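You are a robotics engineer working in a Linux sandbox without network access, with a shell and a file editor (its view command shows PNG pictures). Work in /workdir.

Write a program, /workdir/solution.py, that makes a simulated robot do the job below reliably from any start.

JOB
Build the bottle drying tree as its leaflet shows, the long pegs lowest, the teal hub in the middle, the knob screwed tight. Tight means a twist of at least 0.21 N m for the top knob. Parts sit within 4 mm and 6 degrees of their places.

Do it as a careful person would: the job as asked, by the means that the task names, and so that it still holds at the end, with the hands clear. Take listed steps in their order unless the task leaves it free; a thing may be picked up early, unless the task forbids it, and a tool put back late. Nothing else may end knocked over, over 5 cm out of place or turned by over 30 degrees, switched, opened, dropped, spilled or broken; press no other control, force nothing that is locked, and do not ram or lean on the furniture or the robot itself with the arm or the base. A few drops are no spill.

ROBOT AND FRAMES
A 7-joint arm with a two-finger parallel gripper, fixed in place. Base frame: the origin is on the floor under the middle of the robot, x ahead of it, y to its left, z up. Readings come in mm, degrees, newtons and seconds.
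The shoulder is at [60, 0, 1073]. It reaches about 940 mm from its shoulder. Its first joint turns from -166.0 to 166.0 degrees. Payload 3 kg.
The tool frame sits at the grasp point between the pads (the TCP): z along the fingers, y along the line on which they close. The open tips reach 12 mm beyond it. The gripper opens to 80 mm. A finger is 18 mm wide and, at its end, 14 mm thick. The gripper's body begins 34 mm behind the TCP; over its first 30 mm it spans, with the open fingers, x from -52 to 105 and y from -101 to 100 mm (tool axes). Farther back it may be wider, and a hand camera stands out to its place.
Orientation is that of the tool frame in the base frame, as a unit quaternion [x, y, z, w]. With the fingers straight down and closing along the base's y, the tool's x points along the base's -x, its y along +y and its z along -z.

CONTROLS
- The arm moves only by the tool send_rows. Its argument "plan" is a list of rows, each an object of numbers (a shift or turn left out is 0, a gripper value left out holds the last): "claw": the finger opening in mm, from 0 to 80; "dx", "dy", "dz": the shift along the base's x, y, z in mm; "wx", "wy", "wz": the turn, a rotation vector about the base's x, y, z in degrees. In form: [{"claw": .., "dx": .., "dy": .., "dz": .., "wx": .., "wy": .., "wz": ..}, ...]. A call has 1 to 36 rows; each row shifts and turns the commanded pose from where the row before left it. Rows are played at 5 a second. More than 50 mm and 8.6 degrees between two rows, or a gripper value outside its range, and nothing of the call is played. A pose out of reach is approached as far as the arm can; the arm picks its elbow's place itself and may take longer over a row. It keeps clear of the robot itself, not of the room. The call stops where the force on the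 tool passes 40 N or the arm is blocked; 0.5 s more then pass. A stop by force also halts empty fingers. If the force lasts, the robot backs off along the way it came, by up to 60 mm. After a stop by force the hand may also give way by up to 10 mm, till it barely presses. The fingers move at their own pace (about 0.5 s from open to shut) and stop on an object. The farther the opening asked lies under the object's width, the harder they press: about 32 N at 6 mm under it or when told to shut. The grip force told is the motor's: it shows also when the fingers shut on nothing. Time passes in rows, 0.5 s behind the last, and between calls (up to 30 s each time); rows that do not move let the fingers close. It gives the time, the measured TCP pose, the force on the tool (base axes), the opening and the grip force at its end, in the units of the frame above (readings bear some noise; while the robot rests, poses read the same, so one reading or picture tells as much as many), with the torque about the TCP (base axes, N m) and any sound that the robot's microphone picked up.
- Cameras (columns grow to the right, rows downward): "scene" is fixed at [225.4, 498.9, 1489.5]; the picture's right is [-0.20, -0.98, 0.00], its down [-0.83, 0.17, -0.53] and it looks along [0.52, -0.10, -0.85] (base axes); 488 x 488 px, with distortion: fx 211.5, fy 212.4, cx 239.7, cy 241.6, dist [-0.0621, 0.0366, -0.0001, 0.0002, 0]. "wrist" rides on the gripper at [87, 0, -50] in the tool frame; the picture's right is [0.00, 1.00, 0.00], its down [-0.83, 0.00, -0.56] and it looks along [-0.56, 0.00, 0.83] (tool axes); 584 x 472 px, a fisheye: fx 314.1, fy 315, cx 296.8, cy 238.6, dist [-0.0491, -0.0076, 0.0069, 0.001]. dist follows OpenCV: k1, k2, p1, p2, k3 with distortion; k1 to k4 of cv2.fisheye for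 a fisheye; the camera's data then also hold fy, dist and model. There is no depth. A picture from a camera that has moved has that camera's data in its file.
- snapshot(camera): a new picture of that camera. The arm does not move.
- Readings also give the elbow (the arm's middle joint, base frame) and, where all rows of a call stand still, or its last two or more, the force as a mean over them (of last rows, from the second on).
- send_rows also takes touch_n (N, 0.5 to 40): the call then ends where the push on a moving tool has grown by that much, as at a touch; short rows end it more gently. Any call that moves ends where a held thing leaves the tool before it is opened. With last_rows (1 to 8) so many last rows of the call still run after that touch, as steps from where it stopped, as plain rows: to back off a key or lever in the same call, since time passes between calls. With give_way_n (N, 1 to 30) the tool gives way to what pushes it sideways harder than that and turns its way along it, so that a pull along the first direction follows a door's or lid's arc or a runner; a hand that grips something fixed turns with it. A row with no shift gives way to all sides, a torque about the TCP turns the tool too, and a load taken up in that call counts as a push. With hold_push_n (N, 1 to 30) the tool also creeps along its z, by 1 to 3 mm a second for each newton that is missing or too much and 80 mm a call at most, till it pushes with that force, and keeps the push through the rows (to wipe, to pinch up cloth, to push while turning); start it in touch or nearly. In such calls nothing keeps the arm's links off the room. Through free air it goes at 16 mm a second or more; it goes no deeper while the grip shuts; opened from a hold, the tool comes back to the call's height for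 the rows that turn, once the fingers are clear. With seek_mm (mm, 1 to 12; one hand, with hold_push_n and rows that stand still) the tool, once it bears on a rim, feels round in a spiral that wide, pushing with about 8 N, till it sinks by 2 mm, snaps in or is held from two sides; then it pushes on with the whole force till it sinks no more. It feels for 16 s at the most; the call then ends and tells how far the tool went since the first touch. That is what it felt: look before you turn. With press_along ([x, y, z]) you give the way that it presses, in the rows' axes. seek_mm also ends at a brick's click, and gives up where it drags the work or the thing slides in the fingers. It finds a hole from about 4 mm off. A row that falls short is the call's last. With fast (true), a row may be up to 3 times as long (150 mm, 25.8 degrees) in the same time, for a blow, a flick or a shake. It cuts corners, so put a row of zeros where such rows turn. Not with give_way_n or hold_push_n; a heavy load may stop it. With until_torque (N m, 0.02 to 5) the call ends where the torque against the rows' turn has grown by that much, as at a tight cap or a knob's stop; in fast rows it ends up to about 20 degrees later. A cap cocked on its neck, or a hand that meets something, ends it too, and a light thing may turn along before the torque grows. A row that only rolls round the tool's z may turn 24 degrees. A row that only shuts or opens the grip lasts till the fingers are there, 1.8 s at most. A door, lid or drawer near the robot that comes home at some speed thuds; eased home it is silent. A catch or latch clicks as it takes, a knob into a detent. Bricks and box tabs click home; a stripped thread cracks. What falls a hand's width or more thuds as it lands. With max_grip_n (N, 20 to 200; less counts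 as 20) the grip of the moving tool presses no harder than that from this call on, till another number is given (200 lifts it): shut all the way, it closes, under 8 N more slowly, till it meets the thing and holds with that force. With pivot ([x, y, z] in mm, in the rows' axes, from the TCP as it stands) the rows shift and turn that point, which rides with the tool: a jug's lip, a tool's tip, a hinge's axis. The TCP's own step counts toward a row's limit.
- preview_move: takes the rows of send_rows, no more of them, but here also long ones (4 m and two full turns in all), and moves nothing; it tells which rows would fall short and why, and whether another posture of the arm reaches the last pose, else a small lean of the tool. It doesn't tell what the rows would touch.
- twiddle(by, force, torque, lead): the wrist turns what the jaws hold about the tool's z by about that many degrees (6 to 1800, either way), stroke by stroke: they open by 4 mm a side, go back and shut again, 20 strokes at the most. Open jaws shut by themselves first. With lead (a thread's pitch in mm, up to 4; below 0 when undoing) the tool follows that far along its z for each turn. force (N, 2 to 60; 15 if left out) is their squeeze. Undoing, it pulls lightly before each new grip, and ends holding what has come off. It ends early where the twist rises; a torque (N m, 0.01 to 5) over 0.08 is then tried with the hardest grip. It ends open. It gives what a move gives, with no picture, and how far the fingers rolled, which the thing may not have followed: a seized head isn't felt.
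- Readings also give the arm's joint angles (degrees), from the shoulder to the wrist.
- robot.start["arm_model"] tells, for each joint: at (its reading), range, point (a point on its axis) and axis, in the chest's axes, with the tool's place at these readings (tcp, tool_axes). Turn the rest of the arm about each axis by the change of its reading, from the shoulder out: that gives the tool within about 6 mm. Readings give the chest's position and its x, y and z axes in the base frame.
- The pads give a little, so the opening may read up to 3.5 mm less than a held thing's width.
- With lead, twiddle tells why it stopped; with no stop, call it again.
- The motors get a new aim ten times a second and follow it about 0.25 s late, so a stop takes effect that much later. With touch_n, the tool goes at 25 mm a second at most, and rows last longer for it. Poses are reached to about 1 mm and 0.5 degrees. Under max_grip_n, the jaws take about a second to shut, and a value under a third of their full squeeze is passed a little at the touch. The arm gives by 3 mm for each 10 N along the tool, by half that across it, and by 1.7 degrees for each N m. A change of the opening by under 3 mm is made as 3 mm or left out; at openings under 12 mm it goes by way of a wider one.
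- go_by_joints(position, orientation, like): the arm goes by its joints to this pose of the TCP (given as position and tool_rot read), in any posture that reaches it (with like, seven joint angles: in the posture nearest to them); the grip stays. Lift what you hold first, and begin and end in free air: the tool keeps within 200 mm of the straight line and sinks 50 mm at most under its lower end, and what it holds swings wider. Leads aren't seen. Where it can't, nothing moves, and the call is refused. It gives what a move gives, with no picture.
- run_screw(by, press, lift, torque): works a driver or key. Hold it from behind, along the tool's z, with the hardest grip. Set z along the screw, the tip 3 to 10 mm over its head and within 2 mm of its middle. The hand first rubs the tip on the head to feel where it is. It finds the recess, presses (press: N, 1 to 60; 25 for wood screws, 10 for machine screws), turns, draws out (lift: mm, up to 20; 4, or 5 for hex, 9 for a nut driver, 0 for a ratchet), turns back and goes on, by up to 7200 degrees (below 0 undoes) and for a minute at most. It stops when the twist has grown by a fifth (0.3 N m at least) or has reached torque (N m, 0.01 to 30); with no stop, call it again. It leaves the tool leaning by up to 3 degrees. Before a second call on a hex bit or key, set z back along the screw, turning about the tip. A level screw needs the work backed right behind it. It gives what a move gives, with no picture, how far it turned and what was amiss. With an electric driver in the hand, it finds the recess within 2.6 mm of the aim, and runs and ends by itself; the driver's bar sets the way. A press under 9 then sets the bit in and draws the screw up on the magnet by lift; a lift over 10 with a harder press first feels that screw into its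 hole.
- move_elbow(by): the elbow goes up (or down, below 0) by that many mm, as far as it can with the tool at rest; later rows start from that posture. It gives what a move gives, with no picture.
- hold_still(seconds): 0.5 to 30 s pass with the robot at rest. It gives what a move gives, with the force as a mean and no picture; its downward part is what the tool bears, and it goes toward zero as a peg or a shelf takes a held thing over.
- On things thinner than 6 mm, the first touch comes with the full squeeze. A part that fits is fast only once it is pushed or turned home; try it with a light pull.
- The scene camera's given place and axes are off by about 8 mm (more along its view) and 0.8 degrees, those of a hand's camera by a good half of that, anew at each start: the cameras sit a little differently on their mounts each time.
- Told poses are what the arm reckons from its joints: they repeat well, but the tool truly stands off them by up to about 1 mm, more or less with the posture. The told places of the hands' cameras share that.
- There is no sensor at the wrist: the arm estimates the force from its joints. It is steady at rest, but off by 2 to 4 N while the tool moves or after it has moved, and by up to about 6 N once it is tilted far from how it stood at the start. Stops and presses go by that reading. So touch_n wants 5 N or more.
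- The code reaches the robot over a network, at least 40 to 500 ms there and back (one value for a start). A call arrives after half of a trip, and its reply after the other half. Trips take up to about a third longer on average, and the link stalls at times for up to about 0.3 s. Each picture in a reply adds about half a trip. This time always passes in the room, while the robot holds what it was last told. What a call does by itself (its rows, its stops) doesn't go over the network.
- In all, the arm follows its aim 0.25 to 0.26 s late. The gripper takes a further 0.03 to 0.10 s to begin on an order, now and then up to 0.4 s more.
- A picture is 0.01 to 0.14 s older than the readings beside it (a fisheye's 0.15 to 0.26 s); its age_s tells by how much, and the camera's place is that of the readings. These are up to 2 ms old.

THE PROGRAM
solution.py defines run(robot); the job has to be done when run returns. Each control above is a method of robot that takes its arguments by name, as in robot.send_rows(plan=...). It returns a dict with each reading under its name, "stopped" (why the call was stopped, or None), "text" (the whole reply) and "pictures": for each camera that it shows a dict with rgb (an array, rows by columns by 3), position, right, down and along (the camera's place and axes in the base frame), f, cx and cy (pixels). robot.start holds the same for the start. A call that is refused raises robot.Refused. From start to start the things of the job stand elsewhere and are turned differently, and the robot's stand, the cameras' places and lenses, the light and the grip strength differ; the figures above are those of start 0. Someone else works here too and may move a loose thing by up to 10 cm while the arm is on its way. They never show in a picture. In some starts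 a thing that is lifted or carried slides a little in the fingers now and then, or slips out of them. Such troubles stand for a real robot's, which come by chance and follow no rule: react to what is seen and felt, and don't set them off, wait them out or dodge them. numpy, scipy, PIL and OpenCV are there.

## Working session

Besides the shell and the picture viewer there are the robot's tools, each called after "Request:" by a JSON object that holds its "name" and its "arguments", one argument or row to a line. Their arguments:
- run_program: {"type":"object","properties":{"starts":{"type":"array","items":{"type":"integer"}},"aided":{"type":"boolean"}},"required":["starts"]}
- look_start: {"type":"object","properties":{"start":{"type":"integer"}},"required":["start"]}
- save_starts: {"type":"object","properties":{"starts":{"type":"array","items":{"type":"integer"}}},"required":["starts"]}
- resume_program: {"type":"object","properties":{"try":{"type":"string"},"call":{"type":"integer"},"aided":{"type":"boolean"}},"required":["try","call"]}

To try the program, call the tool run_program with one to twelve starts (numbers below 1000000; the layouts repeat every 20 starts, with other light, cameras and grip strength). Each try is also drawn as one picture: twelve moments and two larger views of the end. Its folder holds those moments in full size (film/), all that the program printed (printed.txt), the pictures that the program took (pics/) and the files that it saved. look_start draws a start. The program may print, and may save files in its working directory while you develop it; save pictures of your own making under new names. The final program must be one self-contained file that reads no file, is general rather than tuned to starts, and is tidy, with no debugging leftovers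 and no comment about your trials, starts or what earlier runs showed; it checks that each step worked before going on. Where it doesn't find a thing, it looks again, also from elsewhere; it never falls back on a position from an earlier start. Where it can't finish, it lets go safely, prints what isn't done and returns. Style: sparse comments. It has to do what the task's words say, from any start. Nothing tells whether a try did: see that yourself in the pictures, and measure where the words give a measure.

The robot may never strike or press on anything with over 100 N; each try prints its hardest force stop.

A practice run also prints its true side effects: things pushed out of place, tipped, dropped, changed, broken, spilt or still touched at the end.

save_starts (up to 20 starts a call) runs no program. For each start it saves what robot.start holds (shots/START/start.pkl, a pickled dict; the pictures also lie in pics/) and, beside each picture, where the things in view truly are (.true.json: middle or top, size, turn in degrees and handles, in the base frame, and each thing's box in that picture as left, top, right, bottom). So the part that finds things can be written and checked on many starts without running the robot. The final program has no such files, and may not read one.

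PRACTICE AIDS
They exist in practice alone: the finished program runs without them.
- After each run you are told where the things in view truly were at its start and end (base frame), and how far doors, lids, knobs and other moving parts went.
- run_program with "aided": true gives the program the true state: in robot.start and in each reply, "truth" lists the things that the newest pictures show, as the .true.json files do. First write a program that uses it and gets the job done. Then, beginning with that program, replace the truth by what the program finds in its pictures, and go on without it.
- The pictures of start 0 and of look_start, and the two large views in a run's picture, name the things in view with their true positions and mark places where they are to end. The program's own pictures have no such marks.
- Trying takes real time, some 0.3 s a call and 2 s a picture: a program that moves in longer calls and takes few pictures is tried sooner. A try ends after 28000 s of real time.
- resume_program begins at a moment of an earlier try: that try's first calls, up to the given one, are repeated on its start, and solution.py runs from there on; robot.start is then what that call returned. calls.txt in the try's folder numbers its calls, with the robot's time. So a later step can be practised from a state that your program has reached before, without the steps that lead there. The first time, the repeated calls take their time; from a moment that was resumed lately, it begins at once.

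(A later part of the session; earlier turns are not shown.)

```bash
cd /workdir && cat src/d_arm.py && cat ed.py
```

```text
# ---------------------------------------------------------------- moving

class Room:
    """The things on the bench. origin is where the base first stood; back points from there to the leaflet."""

    def __init__(self):
        self.origin = self.back = self.dish = self.knob = None
        self.loose, self.hubs, self.pegs = [], [], {}
        self.holes, self.planned, self.unseen = [], [], []

    @property
    def tree(self):
        return [part for part in (self.dish, *self.hubs, *self.pegs.values(), self.knob) if part]

    @property
    def parts(self):
        return self.tree + self.loose + self.planned

    def tier(self, level):
        return [self.hubs[level]] + [peg for (tier, _), peg in self.pegs.items() if tier == level]

    @staticmethod
    def move(parts, place):
        """Moves the parts as one, so that the first of them gets that pose."""
        change = place @ inverse(parts[0].pose)
        for part in parts:
            part.pose = change @ part.pose

    @contextmanager
    def foreseen(self, tiers):
        """For the time being, counts that many tiers as built and the kinds that they use up as gone."""
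        loose, still_loose = self.loose, sum(TIERS[tiers:], ("knob",))
        self.loose = [part for part in loose if part.kind in still_loose]
        for level, (kind, _) in enumerate(TIERS[:tiers]):
            hub = Part(kind, shifted(self.dish.pose, (COLLAR + level * HUB_HEIGHT) * Z))
            self.planned += [hub] + [seated_peg(level, hub, number) for number in range(4)]
        try:
            yield
        finally:
            self.loose, self.planned = loose, []

    def around(self, part):
        return [other for other in self.parts if other is not part and norm(other.at - part.at) < 190]

    def spot(self, right, back):
        return self.origin + right * np.cross(self.back, Z) + back * self.back

    def offsets(self, points):
        """How far the points lie right of and behind the origin."""
        return (points - self.origin) @ np.cross(self.back, Z), (points - self.origin) @ self.back

    def height_over(self, points, floor):
        """Distance above the floor level and in front of the leaflet, which leans behind the dish."""
        if self.origin is None:
            return points[..., 2] - BENCH - STUD_TOP - 20
        offset = points - self.origin
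        leaflet = (118 - offset @ self.back) * 0.87 + offset[..., 2] * 0.49
        return np.minimum(offset[..., 2] - floor, leaflet)

    def balls(self, skip=()):
        racks = np.reshape([[*(hole.at + 10 * Z), 26] for hole in self.holes], (-1, 4))
        return np.vstack([racks] + [part.balls() for part in self.parts + self.unseen if part not in skip])

    def clearance(self, tools, forearm, opening, held=None, skip=()):
        """Free room round hand, forearm and the held part (given in tool axes) at each pose; at most 40."""
        boxes, balls = hand_boxes(opening), self.balls(skip)
        tips = np.array([[x, y, z] for box in boxes for x in box[:, 0] for y in box[:, 1] for z in box[:, 2]])
        free = self.height_over(carry(tools, tips), np.repeat([-14] * 4 + [5] * 5, 8)).min(1)
        round_bits = [(carry(tools, np.outer([-135, -175, -215], Z)), np.array([52, 55, 58])),
                      (forearm, Kinematics.FOREARM[:, 2])]
        if held:
            round_bits.append((carry(tools, held.balls()[:, :3]), held.balls()[:, 3]))
        for centres, radii in round_bits:
            free = np.minimum(free, (self.height_over(centres, 0) - radii).min(1))
            for centre, radius in zip(np.swapaxes(centres, 0, 1), radii):
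                free = np.minimum(free, (cdist(centre, balls[:, :3]) - balls[:, 3] - radius).min(1, initial=40))
        near = cdist(tools[:, :3, 3], balls[:, :3]).min(0) < 220
        local = carry(inverse(tools), balls[near, :3]).astype(np.float32)
        for low, high in boxes.astype(np.float32):
            outside = np.maximum(np.maximum(low - local, local - high), 0)
            gaps = np.sqrt(np.einsum("...i,...i", outside, outside)) - balls[near, 3]
            free = np.minimum(free, gaps.min(1, initial=40))
        return free


class Arm:
    def __init__(self, robot, room):
        self.robot, self.room, self.kinematics = robot, room, Kinematics(robot.start)
        self.mount = MOUNT.copy()
        self.held, self.lost_at, self.wary, self.shunned = None, None, False, []
        self.read(robot.start)

    def read(self, reply):
        self.reply = reply
        self.tool = pose(Rotation.from_quat(reply["tool_rot"]).as_matrix(), reply["position"])
        self.gap, self.joints = reply["finger_gap"], np.array(reply["joint angles"])
        if self.held and self.gap < WIDTH[self.held.kind] - 6:
            kind, self.held, self.lost_at = self.held.kind, None, self.tool[:3, 3]
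            raise Trouble(f"the {NAME[kind]} slipped out of the fingers")
        return reply

    @property
    def load(self):
        """The held part in the base frame."""
        return self.held.placed(self.tool @ self.held.pose)

    def view(self):
        picture = self.robot.snapshot(camera="wrist")["pictures"]["wrist"]
        view = View(picture, self.tool[:3, 3], self.gap, self.mount)
        self.tool = view.tool
        return view

    def rate(self, tools, opening, held=None, skip=(), q=None):
        """Joint angles, spare degrees and clearance for each pose."""
        q, spare = self.kinematics.solve(tools, q)
        free, good = np.full(len(tools), -50.0), spare > 0
        if good.any():
            free[good] = self.room.clearance(tools[good], self.kinematics.forearm(q[good]), opening, held, skip)
        return q, spare, free

    def follow(self, path, claw=None, **options):
        """Plays the poses as rows. Returns why it stopped, or None."""
        before = np.concatenate([self.tool[None], path[:-1]])
        moves = np.c_[path[:, :3, 3] - before[:, :3, 3], turn_of((path @ inverse(before))[:, :3, :3])]
        rows = [dict(zip(("dx", "dy", "dz", "wx", "wy", "wz"), move.tolist())) for move in moves]
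        if claw is not None:
            rows[0]["claw"] = float(claw)
        for first in range(0, len(rows), 36):
            if self.read(self.robot.send_rows(plan=rows[first:first + 36], **options))["stopped"]:
                return self.reply["stopped"]
        return None

    @staticmethod
    def paced(path, step):
        """The way through these poses in rows that start and end gently."""
        cost = np.cumsum([0] + [max(d / step, a / 7, 1e-6) for d, a in map(apart, path, path[1:])])
        count = int(cost[-1]) + 1
        speed = np.minimum(1, np.minimum(np.arange(count + 2) + 1, np.arange(count + 2, 0, -1)) / 2.5)
        marks = np.interp(np.cumsum(speed) / speed.sum() * cost[-1], cost, np.arange(len(path)))
        legs = np.minimum(marks.astype(int), len(path) - 2)
        return np.array([between(path[i], path[i + 1], [m - i])[0] for i, m in zip(legs, marks)] + [path[-1]])

    def move(self, *goals, step=25, claw=None, **options):
        return self.follow(self.paced([self.tool, *goals], step), claw, **options)

    def grip(self, opening, **options):
        self.follow(self.tool[None], opening, **options)

    def kept_in(self, bends, stops):
        """The bends of a way between two stops, such that a held part stays away from the bench's front edge."""
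        if not self.held:
            return bends
        limit = np.minimum(self.room.offsets(stops[:, :3, 3])[1], SAFE_FRONT)
        return shifted(bends, np.outer(np.maximum(limit - self.room.offsets(bends[:, :3, 3])[1], 0), self.room.back))

    def route(self, goal, opening):
        """The lowest way to the goal that keeps clear of everything, or else the roomiest."""
        best, shares, stops = (-np.inf, None), np.linspace(0, 1, 30), np.array([self.tool, goal])
        outward = (stops[:, :3, 3] - (self.room.dish.at if self.room.dish else 0)) * [1, 1, 0]
        outward = unit(outward) * (norm(outward) < 230)[:, None]
        rises = (0, 50, 100, 150, 200, 260, 330)[3 * self.wary:]
        for out, rise, draw_in, straight in product((0, 70), rises, (0, 0.15), (True, False)[not self.held:]):
            bends, heights = self.kept_in(shifted(stops, out * outward), stops), stops[:, 2, 3]
            ends = shifted(bends, np.outer(np.maximum(heights.min() + rise - heights, 0), Z)
                           + draw_in * (self.kinematics.shoulder - bends[:, :3, 3]) * [1, 1, 0])
            ends = self.kept_in(ends, stops)
            q = self.kinematics.seed(ends)
            q[0] = self.joints * [1, 1, 0, 1, 1, 1, 1]
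            q = self.kinematics.solve(ends, q)[0]
            swing = q[0] + np.outer(shares, q[1] - q[0])
            up, down = (np.concatenate([between(stop, bend, shares[:-1:8]), between(bend, end, shares[:-1:3])])
                        for stop, bend, end in zip(stops, bends, ends))
            across = self.kinematics.forward(swing)[0]
            if straight:
                across[:, :3, 3] = np.linspace(*ends[:, :3, 3], len(shares))
            path = np.concatenate([up, across, down[::-1]])
            q, spare = self.kinematics.solve(path, np.r_[[q[0]] * len(up), swing, [q[1]] * len(down)], 8)
            free = self.room.clearance(path, self.kinematics.forearm(q), opening, self.held)
            wanted = np.min([free[i] - 1 + 0.15 * norm(path[:, :3, 3] - path[i, :3, 3]) for i in (0, -1)], 0)
            merit = min((free - np.minimum(wanted, 25)).min(), (spare - min(spare[0], spare[-1], 0) + 3).min())
            if merit >= 0:
                return path
            best = max(best, (merit, path), key=lambda pair: pair[0])
        if best[0] < -12:
            raise Trouble("no clear way for the arm")
        return best[1]

    def travel(self, goal, claw=None):
        if abs(self.joints[2]) > 20:
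            self.read(self.robot.move_elbow(by=150))
        path = self.route(goal, self.gap if claw is None else max(claw, self.gap))
        stopped = self.follow(self.paced(list(path), 32), claw)
        if not stopped and apart(self.tool, goal)[0] > 2:
            stopped = self.move(goal)
        self.wary = bool(stopped) or max(apart(self.tool, goal)) > 5
        if self.wary:
            raise Trouble("the arm was held up on its way")

    def look_at(self, target, distance, yaw=0.0, pitch=0.0):
        """A view of the target from about that direction; at yaw 0 the camera faces the back of the bench."""
        wishes = lattice(np.arange(-90, 91, 15), np.arange(-45, 31, 7), (1, 1.2, 1.5))
        rot = fingers_down(heading(self.room.back) + yaw + wishes[:, 0], pitch + 3 + wishes[:, 1])
        tools = pose(rot, target - rot @ self.mount[:3, 3] - distance * wishes[:, 2:] * (rot @ self.mount[:3, 2]))
        _, spare, free = self.rate(tools, 80, self.held)
        cost = abs(wishes[:, 0]) / 2 + abs(wishes[:, 1] + 3) + 50 * wishes[:, 2] + np.maximum(12 - spare, 0)
        cost[(spare < 0) | (free < 20)] = np.inf
        if np.isinf(cost.min()):
            raise Trouble("no place to look from")
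        self.travel(tools[cost.argmin()], None if self.held else 80)
        return self.view()
def sub(p,*pairs):
    s=open(p).read()
    for a,b in zip(pairs[::2],pairs[1::2]):
        assert s.count(a)==1,(p,a,s.count(a));s=s.replace(a,b)
    open(p,'w').write(s)
```

```bash
cd /workdir && cat src/a_base.py && ls runs | tail -30 && grep -h "twist\|rolled" runs/027_start153/notes.txt | head
```

```text
"""Builds the bottle drying tree: hubs onto the post, pegs into their sockets, the knob screwed tight.

Lengths are mm and angles degrees. Poses are 4 x 4 matrices; a part's origin is the middle of its foot
and its z runs along its axis.
"""
from contextlib import contextmanager, suppress
from itertools import product

import cv2
import numpy as np
from numpy.linalg import inv as inverse
from scipy.spatial.distance import cdist
from scipy.spatial.transform import Rotation

X, Y, Z = np.eye(3)

BENCH, SAFE_FRONT = 762.0, -140.0
HUB_RADIUS, HUB_HEIGHT, BORE = 18.0, 52.0, 7.5
SOCKET_LEAN, SOCKET_DEPTH, SOCKET_OUTER, SOCKET_INNER = 35.0, 24.0, 9.5, 7.3
SOCKET_MOUTH = np.array([39.25, 0.0, 31.0])
PEG_RADIUS, CAP_RADIUS, CAP_LENGTH = 6.0, 6.5, 14.0
KNOB_RADIUS, KNOB_HEIGHT, THREAD_LEAD = 15.0, 22.0, 1.25
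DISH_RADIUS, DISH_HEIGHT, COLLAR, POST, POST_HEIGHT, STUD_TOP = 90.0, 20.0, 22.0, 7.0, 173.0, 190.0
RACK_HEIGHT = 25.0
LENGTH = {"white": HUB_HEIGHT, "teal": HUB_HEIGHT, "long": 125.0, "short": 90.0, "knob": KNOB_HEIGHT, "dish": STUD_TOP}
WIDTH = {"white": 2 * HUB_RADIUS, "teal": 2 * HUB_RADIUS, "long": 2 * PEG_RADIUS, "short": 2 * PEG_RADIUS,
         "knob": 2 * KNOB_RADIUS}
HUBS, PEGS = ("white", "teal"), ("long", "short")
NAME = {"white": "white hub", "teal": "teal hub", "long": "long peg", "short": "short peg", "knob": "knob"}
TIERS = ("white", "long"), ("teal", "short"), ("white", "short")
TIERS_UNDER = {"teal": 1, "white": 2, "knob": 3}


class Trouble(Exception):
    """A step did not work out."""


# ---------------------------------------------------------------- geometry

def unit(v):
    v = np.asarray(v, float)
    return v / (np.linalg.norm(v, axis=-1, keepdims=True) + 1e-12)


def norm(v):
    return np.linalg.norm(v, axis=-1)


def lattice(*axes):
    return np.stack(np.meshgrid(*axes, indexing="ij"), -1).reshape(-1, len(axes)).astype(float)


def turn(vector):
    return Rotation.from_rotvec(np.radians(vector)).as_matrix()


def turn_of(matrix):
    return np.degrees(Rotation.from_matrix(matrix).as_rotvec())


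def pose(rot=np.eye(3), at=(0, 0, 0)):
    rot, at = np.asarray(rot, float), np.asarray(at, float)
    out = np.zeros(np.broadcast_shapes(rot.shape[:-2], at.shape[:-1]) + (4, 4))
    out[..., :3, :3], out[..., :3, 3], out[..., 3, 3] = rot, at, 1
    return out


def carry(t, points):
    return points @ np.swapaxes(t[..., :3, :3], -1, -2) + t[..., None, :3, 3]


def shifted(t, by):
    return pose(t[..., :3, :3], t[..., :3, 3] + by)


def spin(angle):
    return pose(turn(np.multiply.outer(angle, Z)))


def turned_about(point, vector):
    return pose(at=point) @ pose(turn(vector)) @ pose(at=-point)


def angle_between(a, b):
    return np.degrees(np.arccos(np.clip(np.sum(unit(a) * unit(b), -1), -1, 1)))


def heading(v):
    return np.degrees(np.arctan2(v[..., 1], v[..., 0]))


def upright(t, at):
    return shifted(spin(heading(t[:3, 0])), at)


def along(axis, at=(0, 0, 0)):
    axis = unit(axis)
    side = unit(np.cross(Y if abs(axis[1]) < 0.9 else X, axis))
    return pose(np.column_stack([side, np.cross(axis, side), axis]), at)


def fingers_down(yaw, pitch=0.0):
    """The tool's axes with its camera facing the heading yaw and the fingers tipped that way by pitch."""
    return turn(np.multiply.outer(yaw, Z)) @ turn(np.multiply.outer(180 - np.asarray(pitch, float), Y))


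def between(a, b, shares):
    shares = np.asarray(shares, float)[:, None]
    rot = turn(shares * turn_of(b[:3, :3] @ a[:3, :3].T)) @ a[:3, :3]
    return pose(rot, a[:3, 3] + shares * (b[:3, 3] - a[:3, 3]))


def apart(a, b):
    return norm(a[:3, 3] - b[:3, 3]), norm(turn_of(a[:3, :3] @ b[:3, :3].T))


class Kinematics:
    """Joint angles for tool poses, with the elbow kept high."""

    # Balls that cover the forearm, which bulges to one side of the wrist: sideways, toward the elbow, radius.
    FOREARM = np.array([[0, 0, 68], [45, 0, 66], [82, 0, 68], [90, 60, 56], [78, 130, 56], [35, 195, 66], [0, 240, 70]])

    def __init__(self, start):
        model = start["arm_model"]
        chest = pose(np.array(start["chest axes"]).T, start["chest position"])
        self.zero = np.array(model["at"])
        self.low, self.high = np.array(model["range"]).T
        self.points = carry(chest, np.array(model["point"]))
        self.axes = unit(np.array(model["axis"]) @ chest[:3, :3].T)
        self.tool = pose(Rotation.from_quat(start["tool_rot"]).as_matrix(), start["position"])
        self.shoulder = self.points[0]

    def forward(self, q):
        t, points, axes = pose(at=np.zeros((len(q), 3))), [], []
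        for i, (point, axis) in enumerate(zip(self.points, self.axes)):
            points.append(carry(t, point[None])[:, 0])
            axes.append(t[:, :3, :3] @ axis)
            rot = turn(np.outer(q[:, i] - self.zero[i], axis))
            t = t @ pose(rot, point - rot @ point)
        return t @ self.tool, np.stack(points, 1), np.stack(axes, 1)

    def forearm(self, q):
        _, points, axes = self.forward(q)
        return points[:, 5:6] + self.FOREARM[:, :1] * axes[:, 5:6] - self.FOREARM[:, 1:2] * axes[:, 4:5]

    def seed(self, tools):
        wrist = tools[:, :3, 3] - 207 * tools[:, :3, 2] - self.shoulder
        q = np.tile([0.0, 10, 0, 115, 0, 55, 0], (len(tools), 1))
        q[:, 0] = heading(wrist)
        facing = self.forward(q)[0]
        relative = Rotation.from_matrix(np.swapaxes(facing[:, :3, :3], 1, 2) @ tools[:, :3, :3]).as_quat()
        roll = np.degrees(2 * np.arctan2(relative[:, 2], relative[:, 3]))
        middle = (self.low[6] + self.high[6]) / 2
        q[:, 6] = (roll - middle + 180) % 360 - 180 + middle
        return q

    def solve(self, tools, q=None, rounds=22):
        """Joint angles, and how many degrees they keep from a limit or an awkward posture (< 0: no good)."""
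        q = self.seed(tools) if q is None else np.array(q, float)
        free = [0, 1, 3, 4, 5, 6]
        for _ in range(rounds):
            now, points, axes = self.forward(q)
            miss = np.c_[tools[:, :3, 3] - now[:, :3, 3],
                         np.radians(turn_of(tools[:, :3, :3] @ np.swapaxes(now[:, :3, :3], 1, 2))) * 300]
            jac = np.concatenate([np.cross(axes, now[:, None, :3, 3] - points), axes * 300], 2)[:, free]
            step = np.linalg.solve(jac @ np.swapaxes(jac, 1, 2) + 150 * np.eye(6), jac @ miss[..., None])[..., 0]
            step = np.degrees(step)
            q[:, free] += step / np.maximum(1, abs(step).max(1, keepdims=True) / 20)
        spare = np.minimum(q - self.low, self.high - q).min(1)
        spare = np.min([spare - 8, q[:, 3] - 42, q[:, 5] - 16, 115 - abs(q[:, 4])], axis=0)
        return q, np.where(norm(miss) < 3, spare, -90.0)
025_start135
025_start136
025_start137
025_start139
026_start140
026_start141
026_start142
026_start143
026_start144
026_start145
026_start146
026_start147
026_start148
026_start149
026_start150
026_start151
027_start126
027_start141
027_start147
027_start152
027_start153
027_start154
027_start155
027_start156
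028_start134
028_start141
028_start147
028_start155
028_start98
028_start99
1661  972 v106    ! the twist at the wrist rose to the torque asked for   [1.5 1.  1.8] [420.1 505.9 954.5] 48.10 244.00 q3 30
1741 1025 v107    ! the twist at the wrist rose to the torque asked for   [1.1 1.4 2.3] [419.9 505.9 954. ] 47.30 1.00 q3 21
```

```bash
cd /workdir && cat runs/028_start155/tw.txt | cut -c1-150; ls runs/028_start155; cat runs/028_start155/printed.txt
```

```text
snug q7 -43.9 Mz 0.05 Fz -1.5 z 954.7 gap 46.3 grip 0 knob [-63.0] hubs [46.0, -134.0, -44.0] the twist at the wrist rose to the torque asked for 
reached q7 -28.7 Mz -0.02 Fz -1.9 z 956.0 gap 46.3 grip 0 knob [-63.0] hubs [46.0, -134.0, -44.0]  
preturn q7 -28.6 Mz 0.11 Fz -1.0 z 956.2 gap 46.3 grip 0 knob [-63.0] hubs [46.0, -134.0, -44.0]  
still q7 -28.7 Mz 0.11 Fz -1.2 z 956.1 gap 46.3 grip 0 knob [-63.0] hubs [46.0, -134.0, -44.0]  
still q7 -28.7 Mz 0.11 Fz -1.1 z 956.1 gap 46.3 grip 0 knob [-63.0] hubs [46.0, -134.0, -44.0]  
shut q7 -28.7 Mz 0.16 Fz 0.2 z 956.0 gap 30.8 grip 43 knob [-63.0] hubs [46.0, -134.0, -44.0]  
push q7 -28.6 Mz 0.01 Fz 10.4 z 955.9 gap 30.8 grip 43 knob [-63.0] hubs [46.0, -134.0, -44.0]  
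turn4 q7 -24.7 Mz -0.04 Fz 9.5 z 955.4 gap 30.2 grip 43 knob [-63.0] hubs [46.0, -134.0, -44.0]  
turn8 q7 -21.7 Mz 0.33 Fz 11.6 z 955.2 gap 29.9 grip 43 knob [-63.0] hubs [46.0, -134.0, -44.0]  
turn12 q7 -17.8 Mz 0.20 Fz 11.6 z 955.0 gap 29.9 grip 43 knob [-66.0] hubs [46.0, -134.0, -44.0]  
turn16 q7 -14.2 Mz 0.38 Fz 11.9 z 954.9 gap 29.9 grip 43 knob [-69.0] hubs [46.0, -134.0, -44.0]  
turn20 q7 -10.5 Mz 0.52 Fz 10.5 z 954.9 gap 29.9 grip 43 knob [-73.0] hubs [46.0, -134.0, -44.0]  
turn24 q7 -7.1 Mz 0.43 Fz 10.6 z 954.8 gap 29.9 grip 43 knob [-76.0] hubs [46.0, -134.0, -44.0]  
turn28 q7 -3.5 Mz 0.70 Fz 12.0 z 954.7 gap 30.1 grip 43 knob [-79.0] hubs [46.0, -134.0, -44.0]  
turn32 q7 0.3 Mz 0.67 Fz 11.4 z 954.5 gap 30.1 grip 43 knob [-83.0] hubs [46.0, -134.0, -44.0]  
turn36 q7 3.9 Mz 0.61 Fz 10.6 z 954.4 gap 30.1 grip 43 knob [-85.0] hubs [46.0, -134.0, -44.0]  
turn40 q7 7.9 Mz 0.49 Fz 12.1 z 954.0 gap 30.4 grip 43 knob [-86.0] hubs [46.0, -134.0, -44.0]  
turn44 q7 11.9 Mz 0.49 Fz 9.5 z 953.6 gap 30.8 grip 43 knob [-86.0] hubs [46.0, -134.0, -44.0]  
still q7 12.2 Mz 0.26 Fz 10.7 z 953.6 gap 31.0 grip 43 knob [-87.0] hubs [46.0, -134.0, -44.0]  
still q7 12.3 Mz 0.29 Fz 9.6 z 953.6 gap 31.0 grip 43 knob [-87.0] hubs [46.0, -134.0, -44.0]  
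open q7 13.0 Mz 0.09 Fz 0.2 z 949.9 gap 45.9 grip 0 knob [-87.0] hubs [46.0, -134.0, -44.0]  
still q7 12.9 Mz 0.10 Fz 0.0 z 949.9 gap 45.9 grip 0 knob [-87.0] hubs [46.0, -134.0, -44.0]  
still q7 12.9 Mz 0.10 Fz -0.1 z 949.9 gap 45.9 grip 0 knob [-87.0] hubs [46.0, -134.0, -44.0]  
reached q7 13.3 Mz -0.02 Fz -2.5 z 955.9 gap 45.9 grip 0 knob [-87.0] hubs [46.0, -134.0, -44.0]  
preturn q7 13.3 Mz 0.09 Fz -3.9 z 955.7 gap 45.9 grip 0 knob [-87.0] hubs [46.0, -134.0, -44.0]  
still q7 13.2 Mz 0.07 Fz -3.9 z 955.6 gap 45.9 grip 0 knob [-87.0] hubs [46.0, -134.0, -44.0]  
still q7 13.2 Mz 0.08 Fz -3.7 z 955.6 gap 45.9 grip 0 knob [-87.0] hubs [46.0, -134.0, -44.0]  
shut q7 13.3 Mz 0.22 Fz -3.5 z 955.6 gap 31.0 grip 43 knob [-87.0] hubs [46.0, -134.0, -44.0]  
push q7 13.3 Mz 0.06 Fz 11.9 z 955.5 gap 31.0 grip 43 knob [-87.0] hubs [46.0, -134.0, -44.0]  
turn4 q7 16.6 Mz 0.46 Fz 10.8 z 955.5 gap 31.1 grip 43 knob [-87.0] hubs [46.0, -134.0, -44.0]  
turn8 q7 20.5 Mz 0.34 Fz 11.0 z 955.0 gap 31.1 grip 42 knob [-87.0] hubs [46.0, -134.0, -44.0]  
turn12 q7 24.3 Mz 0.29 Fz 11.2 z 954.5 gap 31.0 grip 43 knob [-87.0] hubs [46.0, -134.0, -44.0]  
turn16 q7 28.0 Mz 0.35 Fz 10.7 z 954.1 gap 30.8 grip 43 knob [-87.0] hubs [46.0, -134.0, -44.0]  
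turn20 q7 32.2 Mz 0.06 Fz 9.8 z 953.5 gap 30.2 grip 43 knob [-87.0] hubs [46.0, -134.0, -44.0]  
turn24 q7 35.5 Mz 0.38 Fz 11.8 z 953.1 gap 29.9 grip 43 knob [-87.0] hubs [46.0, -134.0, -44.0]  
turn28 q7 38.5 Mz 0.77 Fz 10.1 z 952.8 gap 30.1 grip 43 knob [-88.0] hubs [46.0, -134.0, -44.0]  
turn32 q7 43.3 Mz 0.24 Fz 12.1 z 952.5 gap 30.2 grip 43 knob [-91.0] hubs [46.0, -134.0, -44.0]  
turn36 q7 46.6 Mz 0.18 Fz 11.6 z 952.5 gap 30.2 grip 43 knob [-95.0] hubs [46.0, -134.0, -44.0]  
turn40 q7 50.6 Mz 0.18 Fz 10.8 z 952.5 gap 30.2 grip 42 knob [-100.0] hubs [46.0, -134.0, -45.0]  
turn44 q7 54.4 Mz 0.30 Fz 11.6 z 952.5 gap 30.1 grip 43 knob [-104.0] hubs [46.0, -134.0, -45.0]  
still q7 54.5 Mz 0.26 Fz 11.5 z 952.4 gap 30.1 grip 43 knob [-104.0] hubs [46.0, -134.0, -45.0]  
still q7 54.5 Mz 0.25 Fz 11.4 z 952.4 gap 30.1 grip 43 knob [-104.0] hubs [46.0, -134.0, -45.0]  
open q7 54.4 Mz 0.10 Fz -1.5 z 946.6 gap 46.1 grip 0 knob [-104.0] hubs [46.0, -134.0, -45.0]  
still q7 54.4 Mz 0.10 Fz -1.4 z 946.9 gap 46.1 grip 0 knob [-104.0] hubs [46.0, -134.0, -45.0]  
still q7 54.4 Mz 0.10 Fz -1.7 z 946.9 gap 46.1 grip 0 knob [-104.0] hubs [46.0, -134.0, -45.0]  
reached q7 42.0 Mz -0.02 Fz -3.8 z 955.6 gap 46.1 grip 0 knob [-104.0] hubs [46.0, -134.0, -45.0]  
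preturn q7 41.9 Mz -0.07 Fz -2.4 z 955.6 gap 46.1 grip 0 knob [-104.0] hubs [46.0, -134.0, -45.0]  
still q7 41.9 Mz -0.07 Fz -2.5 z 955.6 gap 46.1 grip 0 knob [-104.0] hubs [46.0, -134.0, -45.0]  
still q7 41.9 Mz -0.07 Fz -2.5 z 955.6 gap 46.1 grip 0 knob [-104.0] hubs [46.0, -134.0, -45.0]  
shut q7 41.9 Mz -0.16 Fz -1.6 z 955.5 gap 31.0 grip 43 knob [-104.0] hubs [46.0, -134.0, -45.0]  
push q7 42.0 Mz -0.13 Fz 10.5 z 955.5 gap 31.0 grip 43 knob [-104.0] hubs [46.0, -134.0, -45.0]  
turn4 q7 45.3 Mz 0.09 Fz 10.9 z 955.3 gap 30.4 grip 43 knob [-104.0] hubs [46.0, -134.0, -45.0]  
turn8 q7 49.5 Mz -0.05 Fz 11.6 z 954.8 gap 30.1 grip 43 knob [-104.0] hubs [46.0, -134.0, -45.0]  
turn12 q7 52.2 Mz 0.52 Fz 8.9 z 954.6 gap 29.9 grip 43 knob [-104.0] hubs [46.0, -134.0, -45.0]  
turn16 q7 55.6 Mz 0.74 Fz 12.1 z 954.4 gap 30.1 grip 43 knob [-105.0] hubs [45.0, -136.0, -46.0]  
turn20 q7 59.5 Mz 0.61 Fz 13.7 z 954.0 gap 30.4 grip 43 knob [-106.0] hubs [45.0, -136.0, -46.0]  
turn24 q7 63.7 Mz 0.41 Fz 8.0 z 953.5 gap 30.8 grip 43 knob [-106.0] hubs [45.0, -136.0, -46.0]  
turn28 q7 67.4 Mz 0.48 Fz 10.5 z 953.1 gap 31.0 grip 43 knob [-106.0] hubs [45.0, -136.0, -46.0]  
turn32 q7 71.3 Mz 0.31 Fz 11.3 z 952.5 gap 31.1 grip 43 knob [-106.0] hubs [45.0, -136.0, -46.0]  
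turn36 q7 75.3 Mz 0.10 Fz 12.0 z 952.3 gap 31.1 grip 43 knob [-110.0] hubs [45.0, -136.0, -46.0]  
turn40 q7 79.1 Mz 0.15 Fz 10.6 z 952.3 gap 31.1 grip 43 knob [-114.0] hubs [45.0, -136.0, -46.0]  
turn44 q7 82.8 Mz 0.31 Fz 12.2 z 952.3 gap 31.1 grip 43 knob [-118.0] hubs [45.0, -136.0, -46.0]  
still q7 82.9 Mz 0.24 Fz 11.8 z 952.3 gap 31.1 grip 43 knob [-118.0] hubs [45.0, -136.0, -46.0]  
still q7 82.9 Mz 0.23 Fz 11.6 z 952.3 gap 31.1 grip 43 knob [-118.0] hubs [45.0, -136.0, -46.0]  
open q7 82.9 Mz -0.02 Fz -2.1 z 946.6 gap 46.3 grip 0 knob [-118.0] hubs [45.0, -136.0, -46.0]  
still q7 82.9 Mz -0.03 Fz -2.1 z 946.7 gap 46.3 grip 0 knob [-118.0] hubs [45.0, -136.0, -46.0]  
still q7 82.9 Mz -0.02 Fz -2.0 z 946.7 gap 46.3 grip 0 knob [-118.0] hubs [45.0, -136.0, -46.0]  
time_s: 437.9
position: [490.9, 576.7, 946.7]
tool_rot: [0.25, 0.968, 0.0, -0.003]
ft_force: [1.6, 1.1, -2.0]
mean force: [1.58, 1.13, -2.04]
moment: [0.01, 0.15, -0.02]
finger_gap: 46.3
grasp_force: 0.1
joint angles: [51.6, 37.6, 2.1, 82.2, -1.2, 60.4, 82.9]
elbow: [217.9, 203.9, 1273.0]
chest position: [-0.1, -0.1, 1073.0]
chest axes: [[1.0, 0.0, 0.0], [0.0, 1.0, 0.0], [0.0, 0.0, 1.0]]
calls.txt
film
film.png
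notes.txt
pics
printed.txt
solution.py
tw.txt
views.pkl
The drying tree is built and its knob is tight.
```

```bash
cd /workdir && cat runs/028_start147/tw.txt | cut -c1-150 | head -64; grep -n "knob" src/b_shapes.py
```

```text
snug q7 -93.8 Mz 0.03 Fz 0.4 z 953.9 gap 49.0 grip 0 knob [-20.0] hubs [-45.0, 45.0, 45.0] the twist at the wrist rose to the torque asked for 
reached q7 -91.4 Mz 0.03 Fz -0.4 z 955.1 gap 49.0 grip 0 knob [-20.0] hubs [-45.0, 45.0, 45.0]  
preturn q7 -91.2 Mz 0.01 Fz -0.2 z 955.8 gap 49.0 grip 0 knob [-20.0] hubs [-45.0, 45.0, 45.0]  
still q7 -91.3 Mz 0.01 Fz -0.3 z 955.8 gap 49.0 grip 0 knob [-20.0] hubs [-45.0, 45.0, 45.0]  
still q7 -91.3 Mz 0.01 Fz -0.2 z 955.8 gap 49.0 grip 0 knob [-20.0] hubs [-45.0, 45.0, 45.0]  
shut q7 -91.3 Mz 0.02 Fz -0.1 z 955.8 gap 31.0 grip 21 knob [-20.0] hubs [-45.0, 45.0, 45.0]  
push q7 -91.3 Mz -0.01 Fz 13.0 z 955.8 gap 31.0 grip 21 knob [-20.0] hubs [-45.0, 45.0, 45.0]  
turn4 q7 -87.7 Mz 0.25 Fz 10.4 z 955.8 gap 31.0 grip 21 knob [-24.0] hubs [-45.0, 45.0, 45.0]  
turn8 q7 -83.7 Mz 0.39 Fz 14.3 z 955.8 gap 31.0 grip 21 knob [-28.0] hubs [-45.0, 45.0, 45.0]  
turn12 q7 -79.8 Mz 0.37 Fz 11.1 z 955.9 gap 31.1 grip 21 knob [-30.0] hubs [-45.0, 45.0, 45.0]  
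turn16 q7 -75.6 Mz 0.14 Fz 9.9 z 955.6 gap 31.3 grip 21 knob [-30.0] hubs [-45.0, 45.0, 45.0]  
turn20 q7 -71.5 Mz 0.04 Fz 9.9 z 955.6 gap 31.3 grip 21 knob [-31.0] hubs [-45.0, 45.0, 45.0]  
turn24 q7 -67.7 Mz 0.14 Fz 11.4 z 955.6 gap 31.3 grip 21 knob [-31.0] hubs [-46.0, 45.0, 45.0]  
turn28 q7 -63.5 Mz 0.14 Fz 11.5 z 955.6 gap 31.0 grip 21 knob [-31.0] hubs [-46.0, 45.0, 45.0]  
turn32 q7 -59.2 Mz 0.07 Fz 11.4 z 955.7 gap 30.6 grip 21 knob [-31.0] hubs [-46.0, 45.0, 45.0]  
turn36 q7 -55.6 Mz 0.12 Fz 10.7 z 955.7 gap 30.2 grip 20 knob [-31.0] hubs [-46.0, 45.0, 45.0]  
turn40 q7 -52.0 Mz 0.34 Fz 11.3 z 955.7 gap 30.1 grip 19 knob [-32.0] hubs [-46.0, 45.0, 45.0]  
turn44 q7 -48.2 Mz 0.38 Fz 11.2 z 955.7 gap 30.1 grip 19 knob [-35.0] hubs [-46.0, 44.0, 44.0]  
still q7 -47.8 Mz 0.20 Fz 10.8 z 955.7 gap 30.1 grip 19 knob [-36.0] hubs [-46.0, 44.0, 44.0]  
still q7 -47.7 Mz 0.14 Fz 10.8 z 955.7 gap 30.1 grip 19 knob [-36.0] hubs [-46.0, 44.0, 44.0]  
open q7 -47.1 Mz 0.07 Fz -1.0 z 953.7 gap 46.1 grip 0 knob [-36.0] hubs [-46.0, 44.0, 44.0]  
still q7 -47.1 Mz 0.04 Fz -0.8 z 953.9 gap 46.1 grip 0 knob [-36.0] hubs [-46.0, 44.0, 44.0]  
still q7 -47.1 Mz 0.08 Fz -0.9 z 953.9 gap 46.1 grip 0 knob [-36.0] hubs [-46.0, 44.0, 44.0]  
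reached q7 -46.2 Mz 0.10 Fz -0.8 z 955.1 gap 46.1 grip 0 knob [-36.0] hubs [-46.0, 44.0, 44.0]  
preturn q7 -46.2 Mz 0.00 Fz -1.4 z 955.2 gap 46.1 grip 0 knob [-36.0] hubs [-46.0, 44.0, 44.0]  
still q7 -46.3 Mz 0.01 Fz -1.3 z 955.2 gap 46.1 grip 0 knob [-36.0] hubs [-46.0, 44.0, 44.0]  
still q7 -46.3 Mz 0.01 Fz -1.3 z 955.2 gap 46.1 grip 0 knob [-36.0] hubs [-46.0, 44.0, 44.0]  
shut q7 -46.6 Mz 0.28 Fz -1.5 z 955.3 gap 30.2 grip 21 knob [-36.0] hubs [-46.0, 44.0, 44.0]  
push q7 -46.5 Mz 0.29 Fz 10.9 z 955.2 gap 30.2 grip 20 knob [-36.0] hubs [-46.0, 44.0, 44.0]  
turn4 q7 -42.5 Mz 0.29 Fz 10.0 z 954.5 gap 30.8 grip 21 knob [-36.0] hubs [-46.0, 44.0, 44.0]  
turn8 q7 -38.7 Mz 0.30 Fz 10.4 z 953.6 gap 31.1 grip 21 knob [-36.0] hubs [-46.0, 44.0, 44.0]  
turn12 q7 -34.7 Mz 0.29 Fz 9.9 z 952.8 gap 31.3 grip 21 knob [-36.0] hubs [-46.0, 44.0, 44.0]  
turn16 q7 -30.2 Mz 0.18 Fz 11.0 z 952.0 gap 31.3 grip 20 knob [-36.0] hubs [-46.0, 44.0, 44.0]  
turn20 q7 -26.2 Mz 0.16 Fz 12.1 z 951.7 gap 31.3 grip 21 knob [-39.0] hubs [-46.0, 44.0, 44.0]  
turn24 q7 -22.3 Mz 0.27 Fz 11.7 z 951.7 gap 31.3 grip 21 knob [-43.0] hubs [-46.0, 44.0, 44.0]  
turn28 q7 -18.6 Mz 0.18 Fz 10.0 z 951.7 gap 31.3 grip 21 knob [-47.0] hubs [-46.0, 44.0, 44.0]  
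turn32 q7 -14.5 Mz 0.19 Fz 10.6 z 951.6 gap 31.5 grip 21 knob [-51.0] hubs [-46.0, 44.0, 44.0]  
turn36 q7 -10.6 Mz 0.33 Fz 12.4 z 951.6 gap 31.3 grip 21 knob [-55.0] hubs [-46.0, 44.0, 44.0]  
turn40 q7 -6.5 Mz 0.38 Fz 10.0 z 951.6 gap 31.3 grip 21 knob [-59.0] hubs [-46.0, 44.0, 44.0]  
turn44 q7 -2.4 Mz 0.30 Fz 12.7 z 951.6 gap 31.3 grip 21 knob [-62.0] hubs [-46.0, 44.0, 44.0]  
still q7 -2.3 Mz 0.24 Fz 12.5 z 951.6 gap 31.3 grip 21 knob [-63.0] hubs [-46.0, 44.0, 44.0]  
still q7 -2.2 Mz 0.20 Fz 12.3 z 951.6 gap 31.3 grip 21 knob [-63.0] hubs [-46.0, 44.0, 44.0]  
open q7 -2.2 Mz 0.06 Fz 0.5 z 948.9 gap 46.4 grip 0 knob [-63.0] hubs [-46.0, 44.0, 44.0]  
still q7 -2.2 Mz 0.06 Fz 0.4 z 948.9 gap 46.4 grip 0 knob [-63.0] hubs [-46.0, 44.0, 44.0]  
still q7 -2.2 Mz 0.07 Fz 0.4 z 948.9 gap 46.4 grip 0 knob [-63.0] hubs [-46.0, 44.0, 44.0]  
reached q7 -1.9 Mz -0.14 Fz -0.7 z 955.0 gap 46.4 grip 0 knob [-63.0] hubs [-46.0, 44.0, 44.0]  
preturn q7 -1.8 Mz 0.00 Fz -0.6 z 954.9 gap 46.4 grip 0 knob [-63.0] hubs [-46.0, 44.0, 44.0]  
still q7 -1.8 Mz 0.00 Fz -0.5 z 955.0 gap 46.4 grip 0 knob [-63.0] hubs [-46.0, 44.0, 44.0]  
still q7 -1.8 Mz 0.01 Fz -0.4 z 955.0 gap 46.4 grip 0 knob [-63.0] hubs [-46.0, 44.0, 44.0]  
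shut q7 -1.9 Mz 0.04 Fz 0.2 z 955.1 gap 31.3 grip 21 knob [-63.0] hubs [-46.0, 44.0, 44.0]  
push q7 -1.6 Mz 0.05 Fz 11.3 z 955.1 gap 31.3 grip 21 knob [-63.0] hubs [-46.0, 44.0, 44.0]  
turn4 q7 2.5 Mz -0.03 Fz 10.3 z 954.7 gap 31.1 grip 21 knob [-63.0] hubs [-46.0, 44.0, 44.0]  
turn8 q7 6.5 Mz 0.15 Fz 9.7 z 954.2 gap 31.0 grip 20 knob [-63.0] hubs [-46.0, 44.0, 44.0]  
turn12 q7 10.7 Mz 0.07 Fz 11.1 z 953.3 gap 30.4 grip 19 knob [-63.0] hubs [-46.0, 44.0, 44.0]  
turn16 q7 14.0 Mz 0.40 Fz 12.7 z 952.6 gap 30.2 grip 18 knob [-63.0] hubs [-46.0, 44.0, 44.0]  
turn20 q7 18.4 Mz 0.28 Fz 12.0 z 951.8 gap 30.8 grip 19 knob [-63.0] hubs [-46.0, 44.0, 44.0]  
turn24 q7 22.6 Mz 0.26 Fz 10.4 z 951.8 gap 30.6 grip 19 knob [-67.0] hubs [-46.0, 44.0, 44.0]  
turn28 q7 26.3 Mz 0.26 Fz 9.9 z 951.8 gap 30.8 grip 19 knob [-71.0] hubs [-46.0, 44.0, 44.0]  
turn32 q7 30.4 Mz 0.32 Fz 11.7 z 951.7 gap 30.8 grip 20 knob [-75.0] hubs [-46.0, 44.0, 44.0]  
turn36 q7 34.5 Mz 0.29 Fz 11.3 z 951.7 gap 30.8 grip 20 knob [-79.0] hubs [-46.0, 44.0, 44.0]  
turn40 q7 38.1 Mz 0.37 Fz 10.8 z 951.7 gap 30.8 grip 20 knob [-83.0] hubs [-46.0, 44.0, 43.0]  
turn44 q7 42.1 Mz 0.37 Fz 12.7 z 951.7 gap 30.8 grip 20 knob [-87.0] hubs [-46.0, 44.0, 43.0]  
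still q7 42.3 Mz 0.23 Fz 12.6 z 951.7 gap 30.8 grip 19 knob [-87.0] hubs [-46.0, 44.0, 43.0]  
still q7 42.3 Mz 0.23 Fz 12.4 z 951.7 gap 30.8 grip 20 knob [-87.0] hubs [-46.0, 44.0, 43.0]  
87:def knob_shape():
104:SHAPES = {"dish": dish_shape(), "knob": knob_shape(),
```

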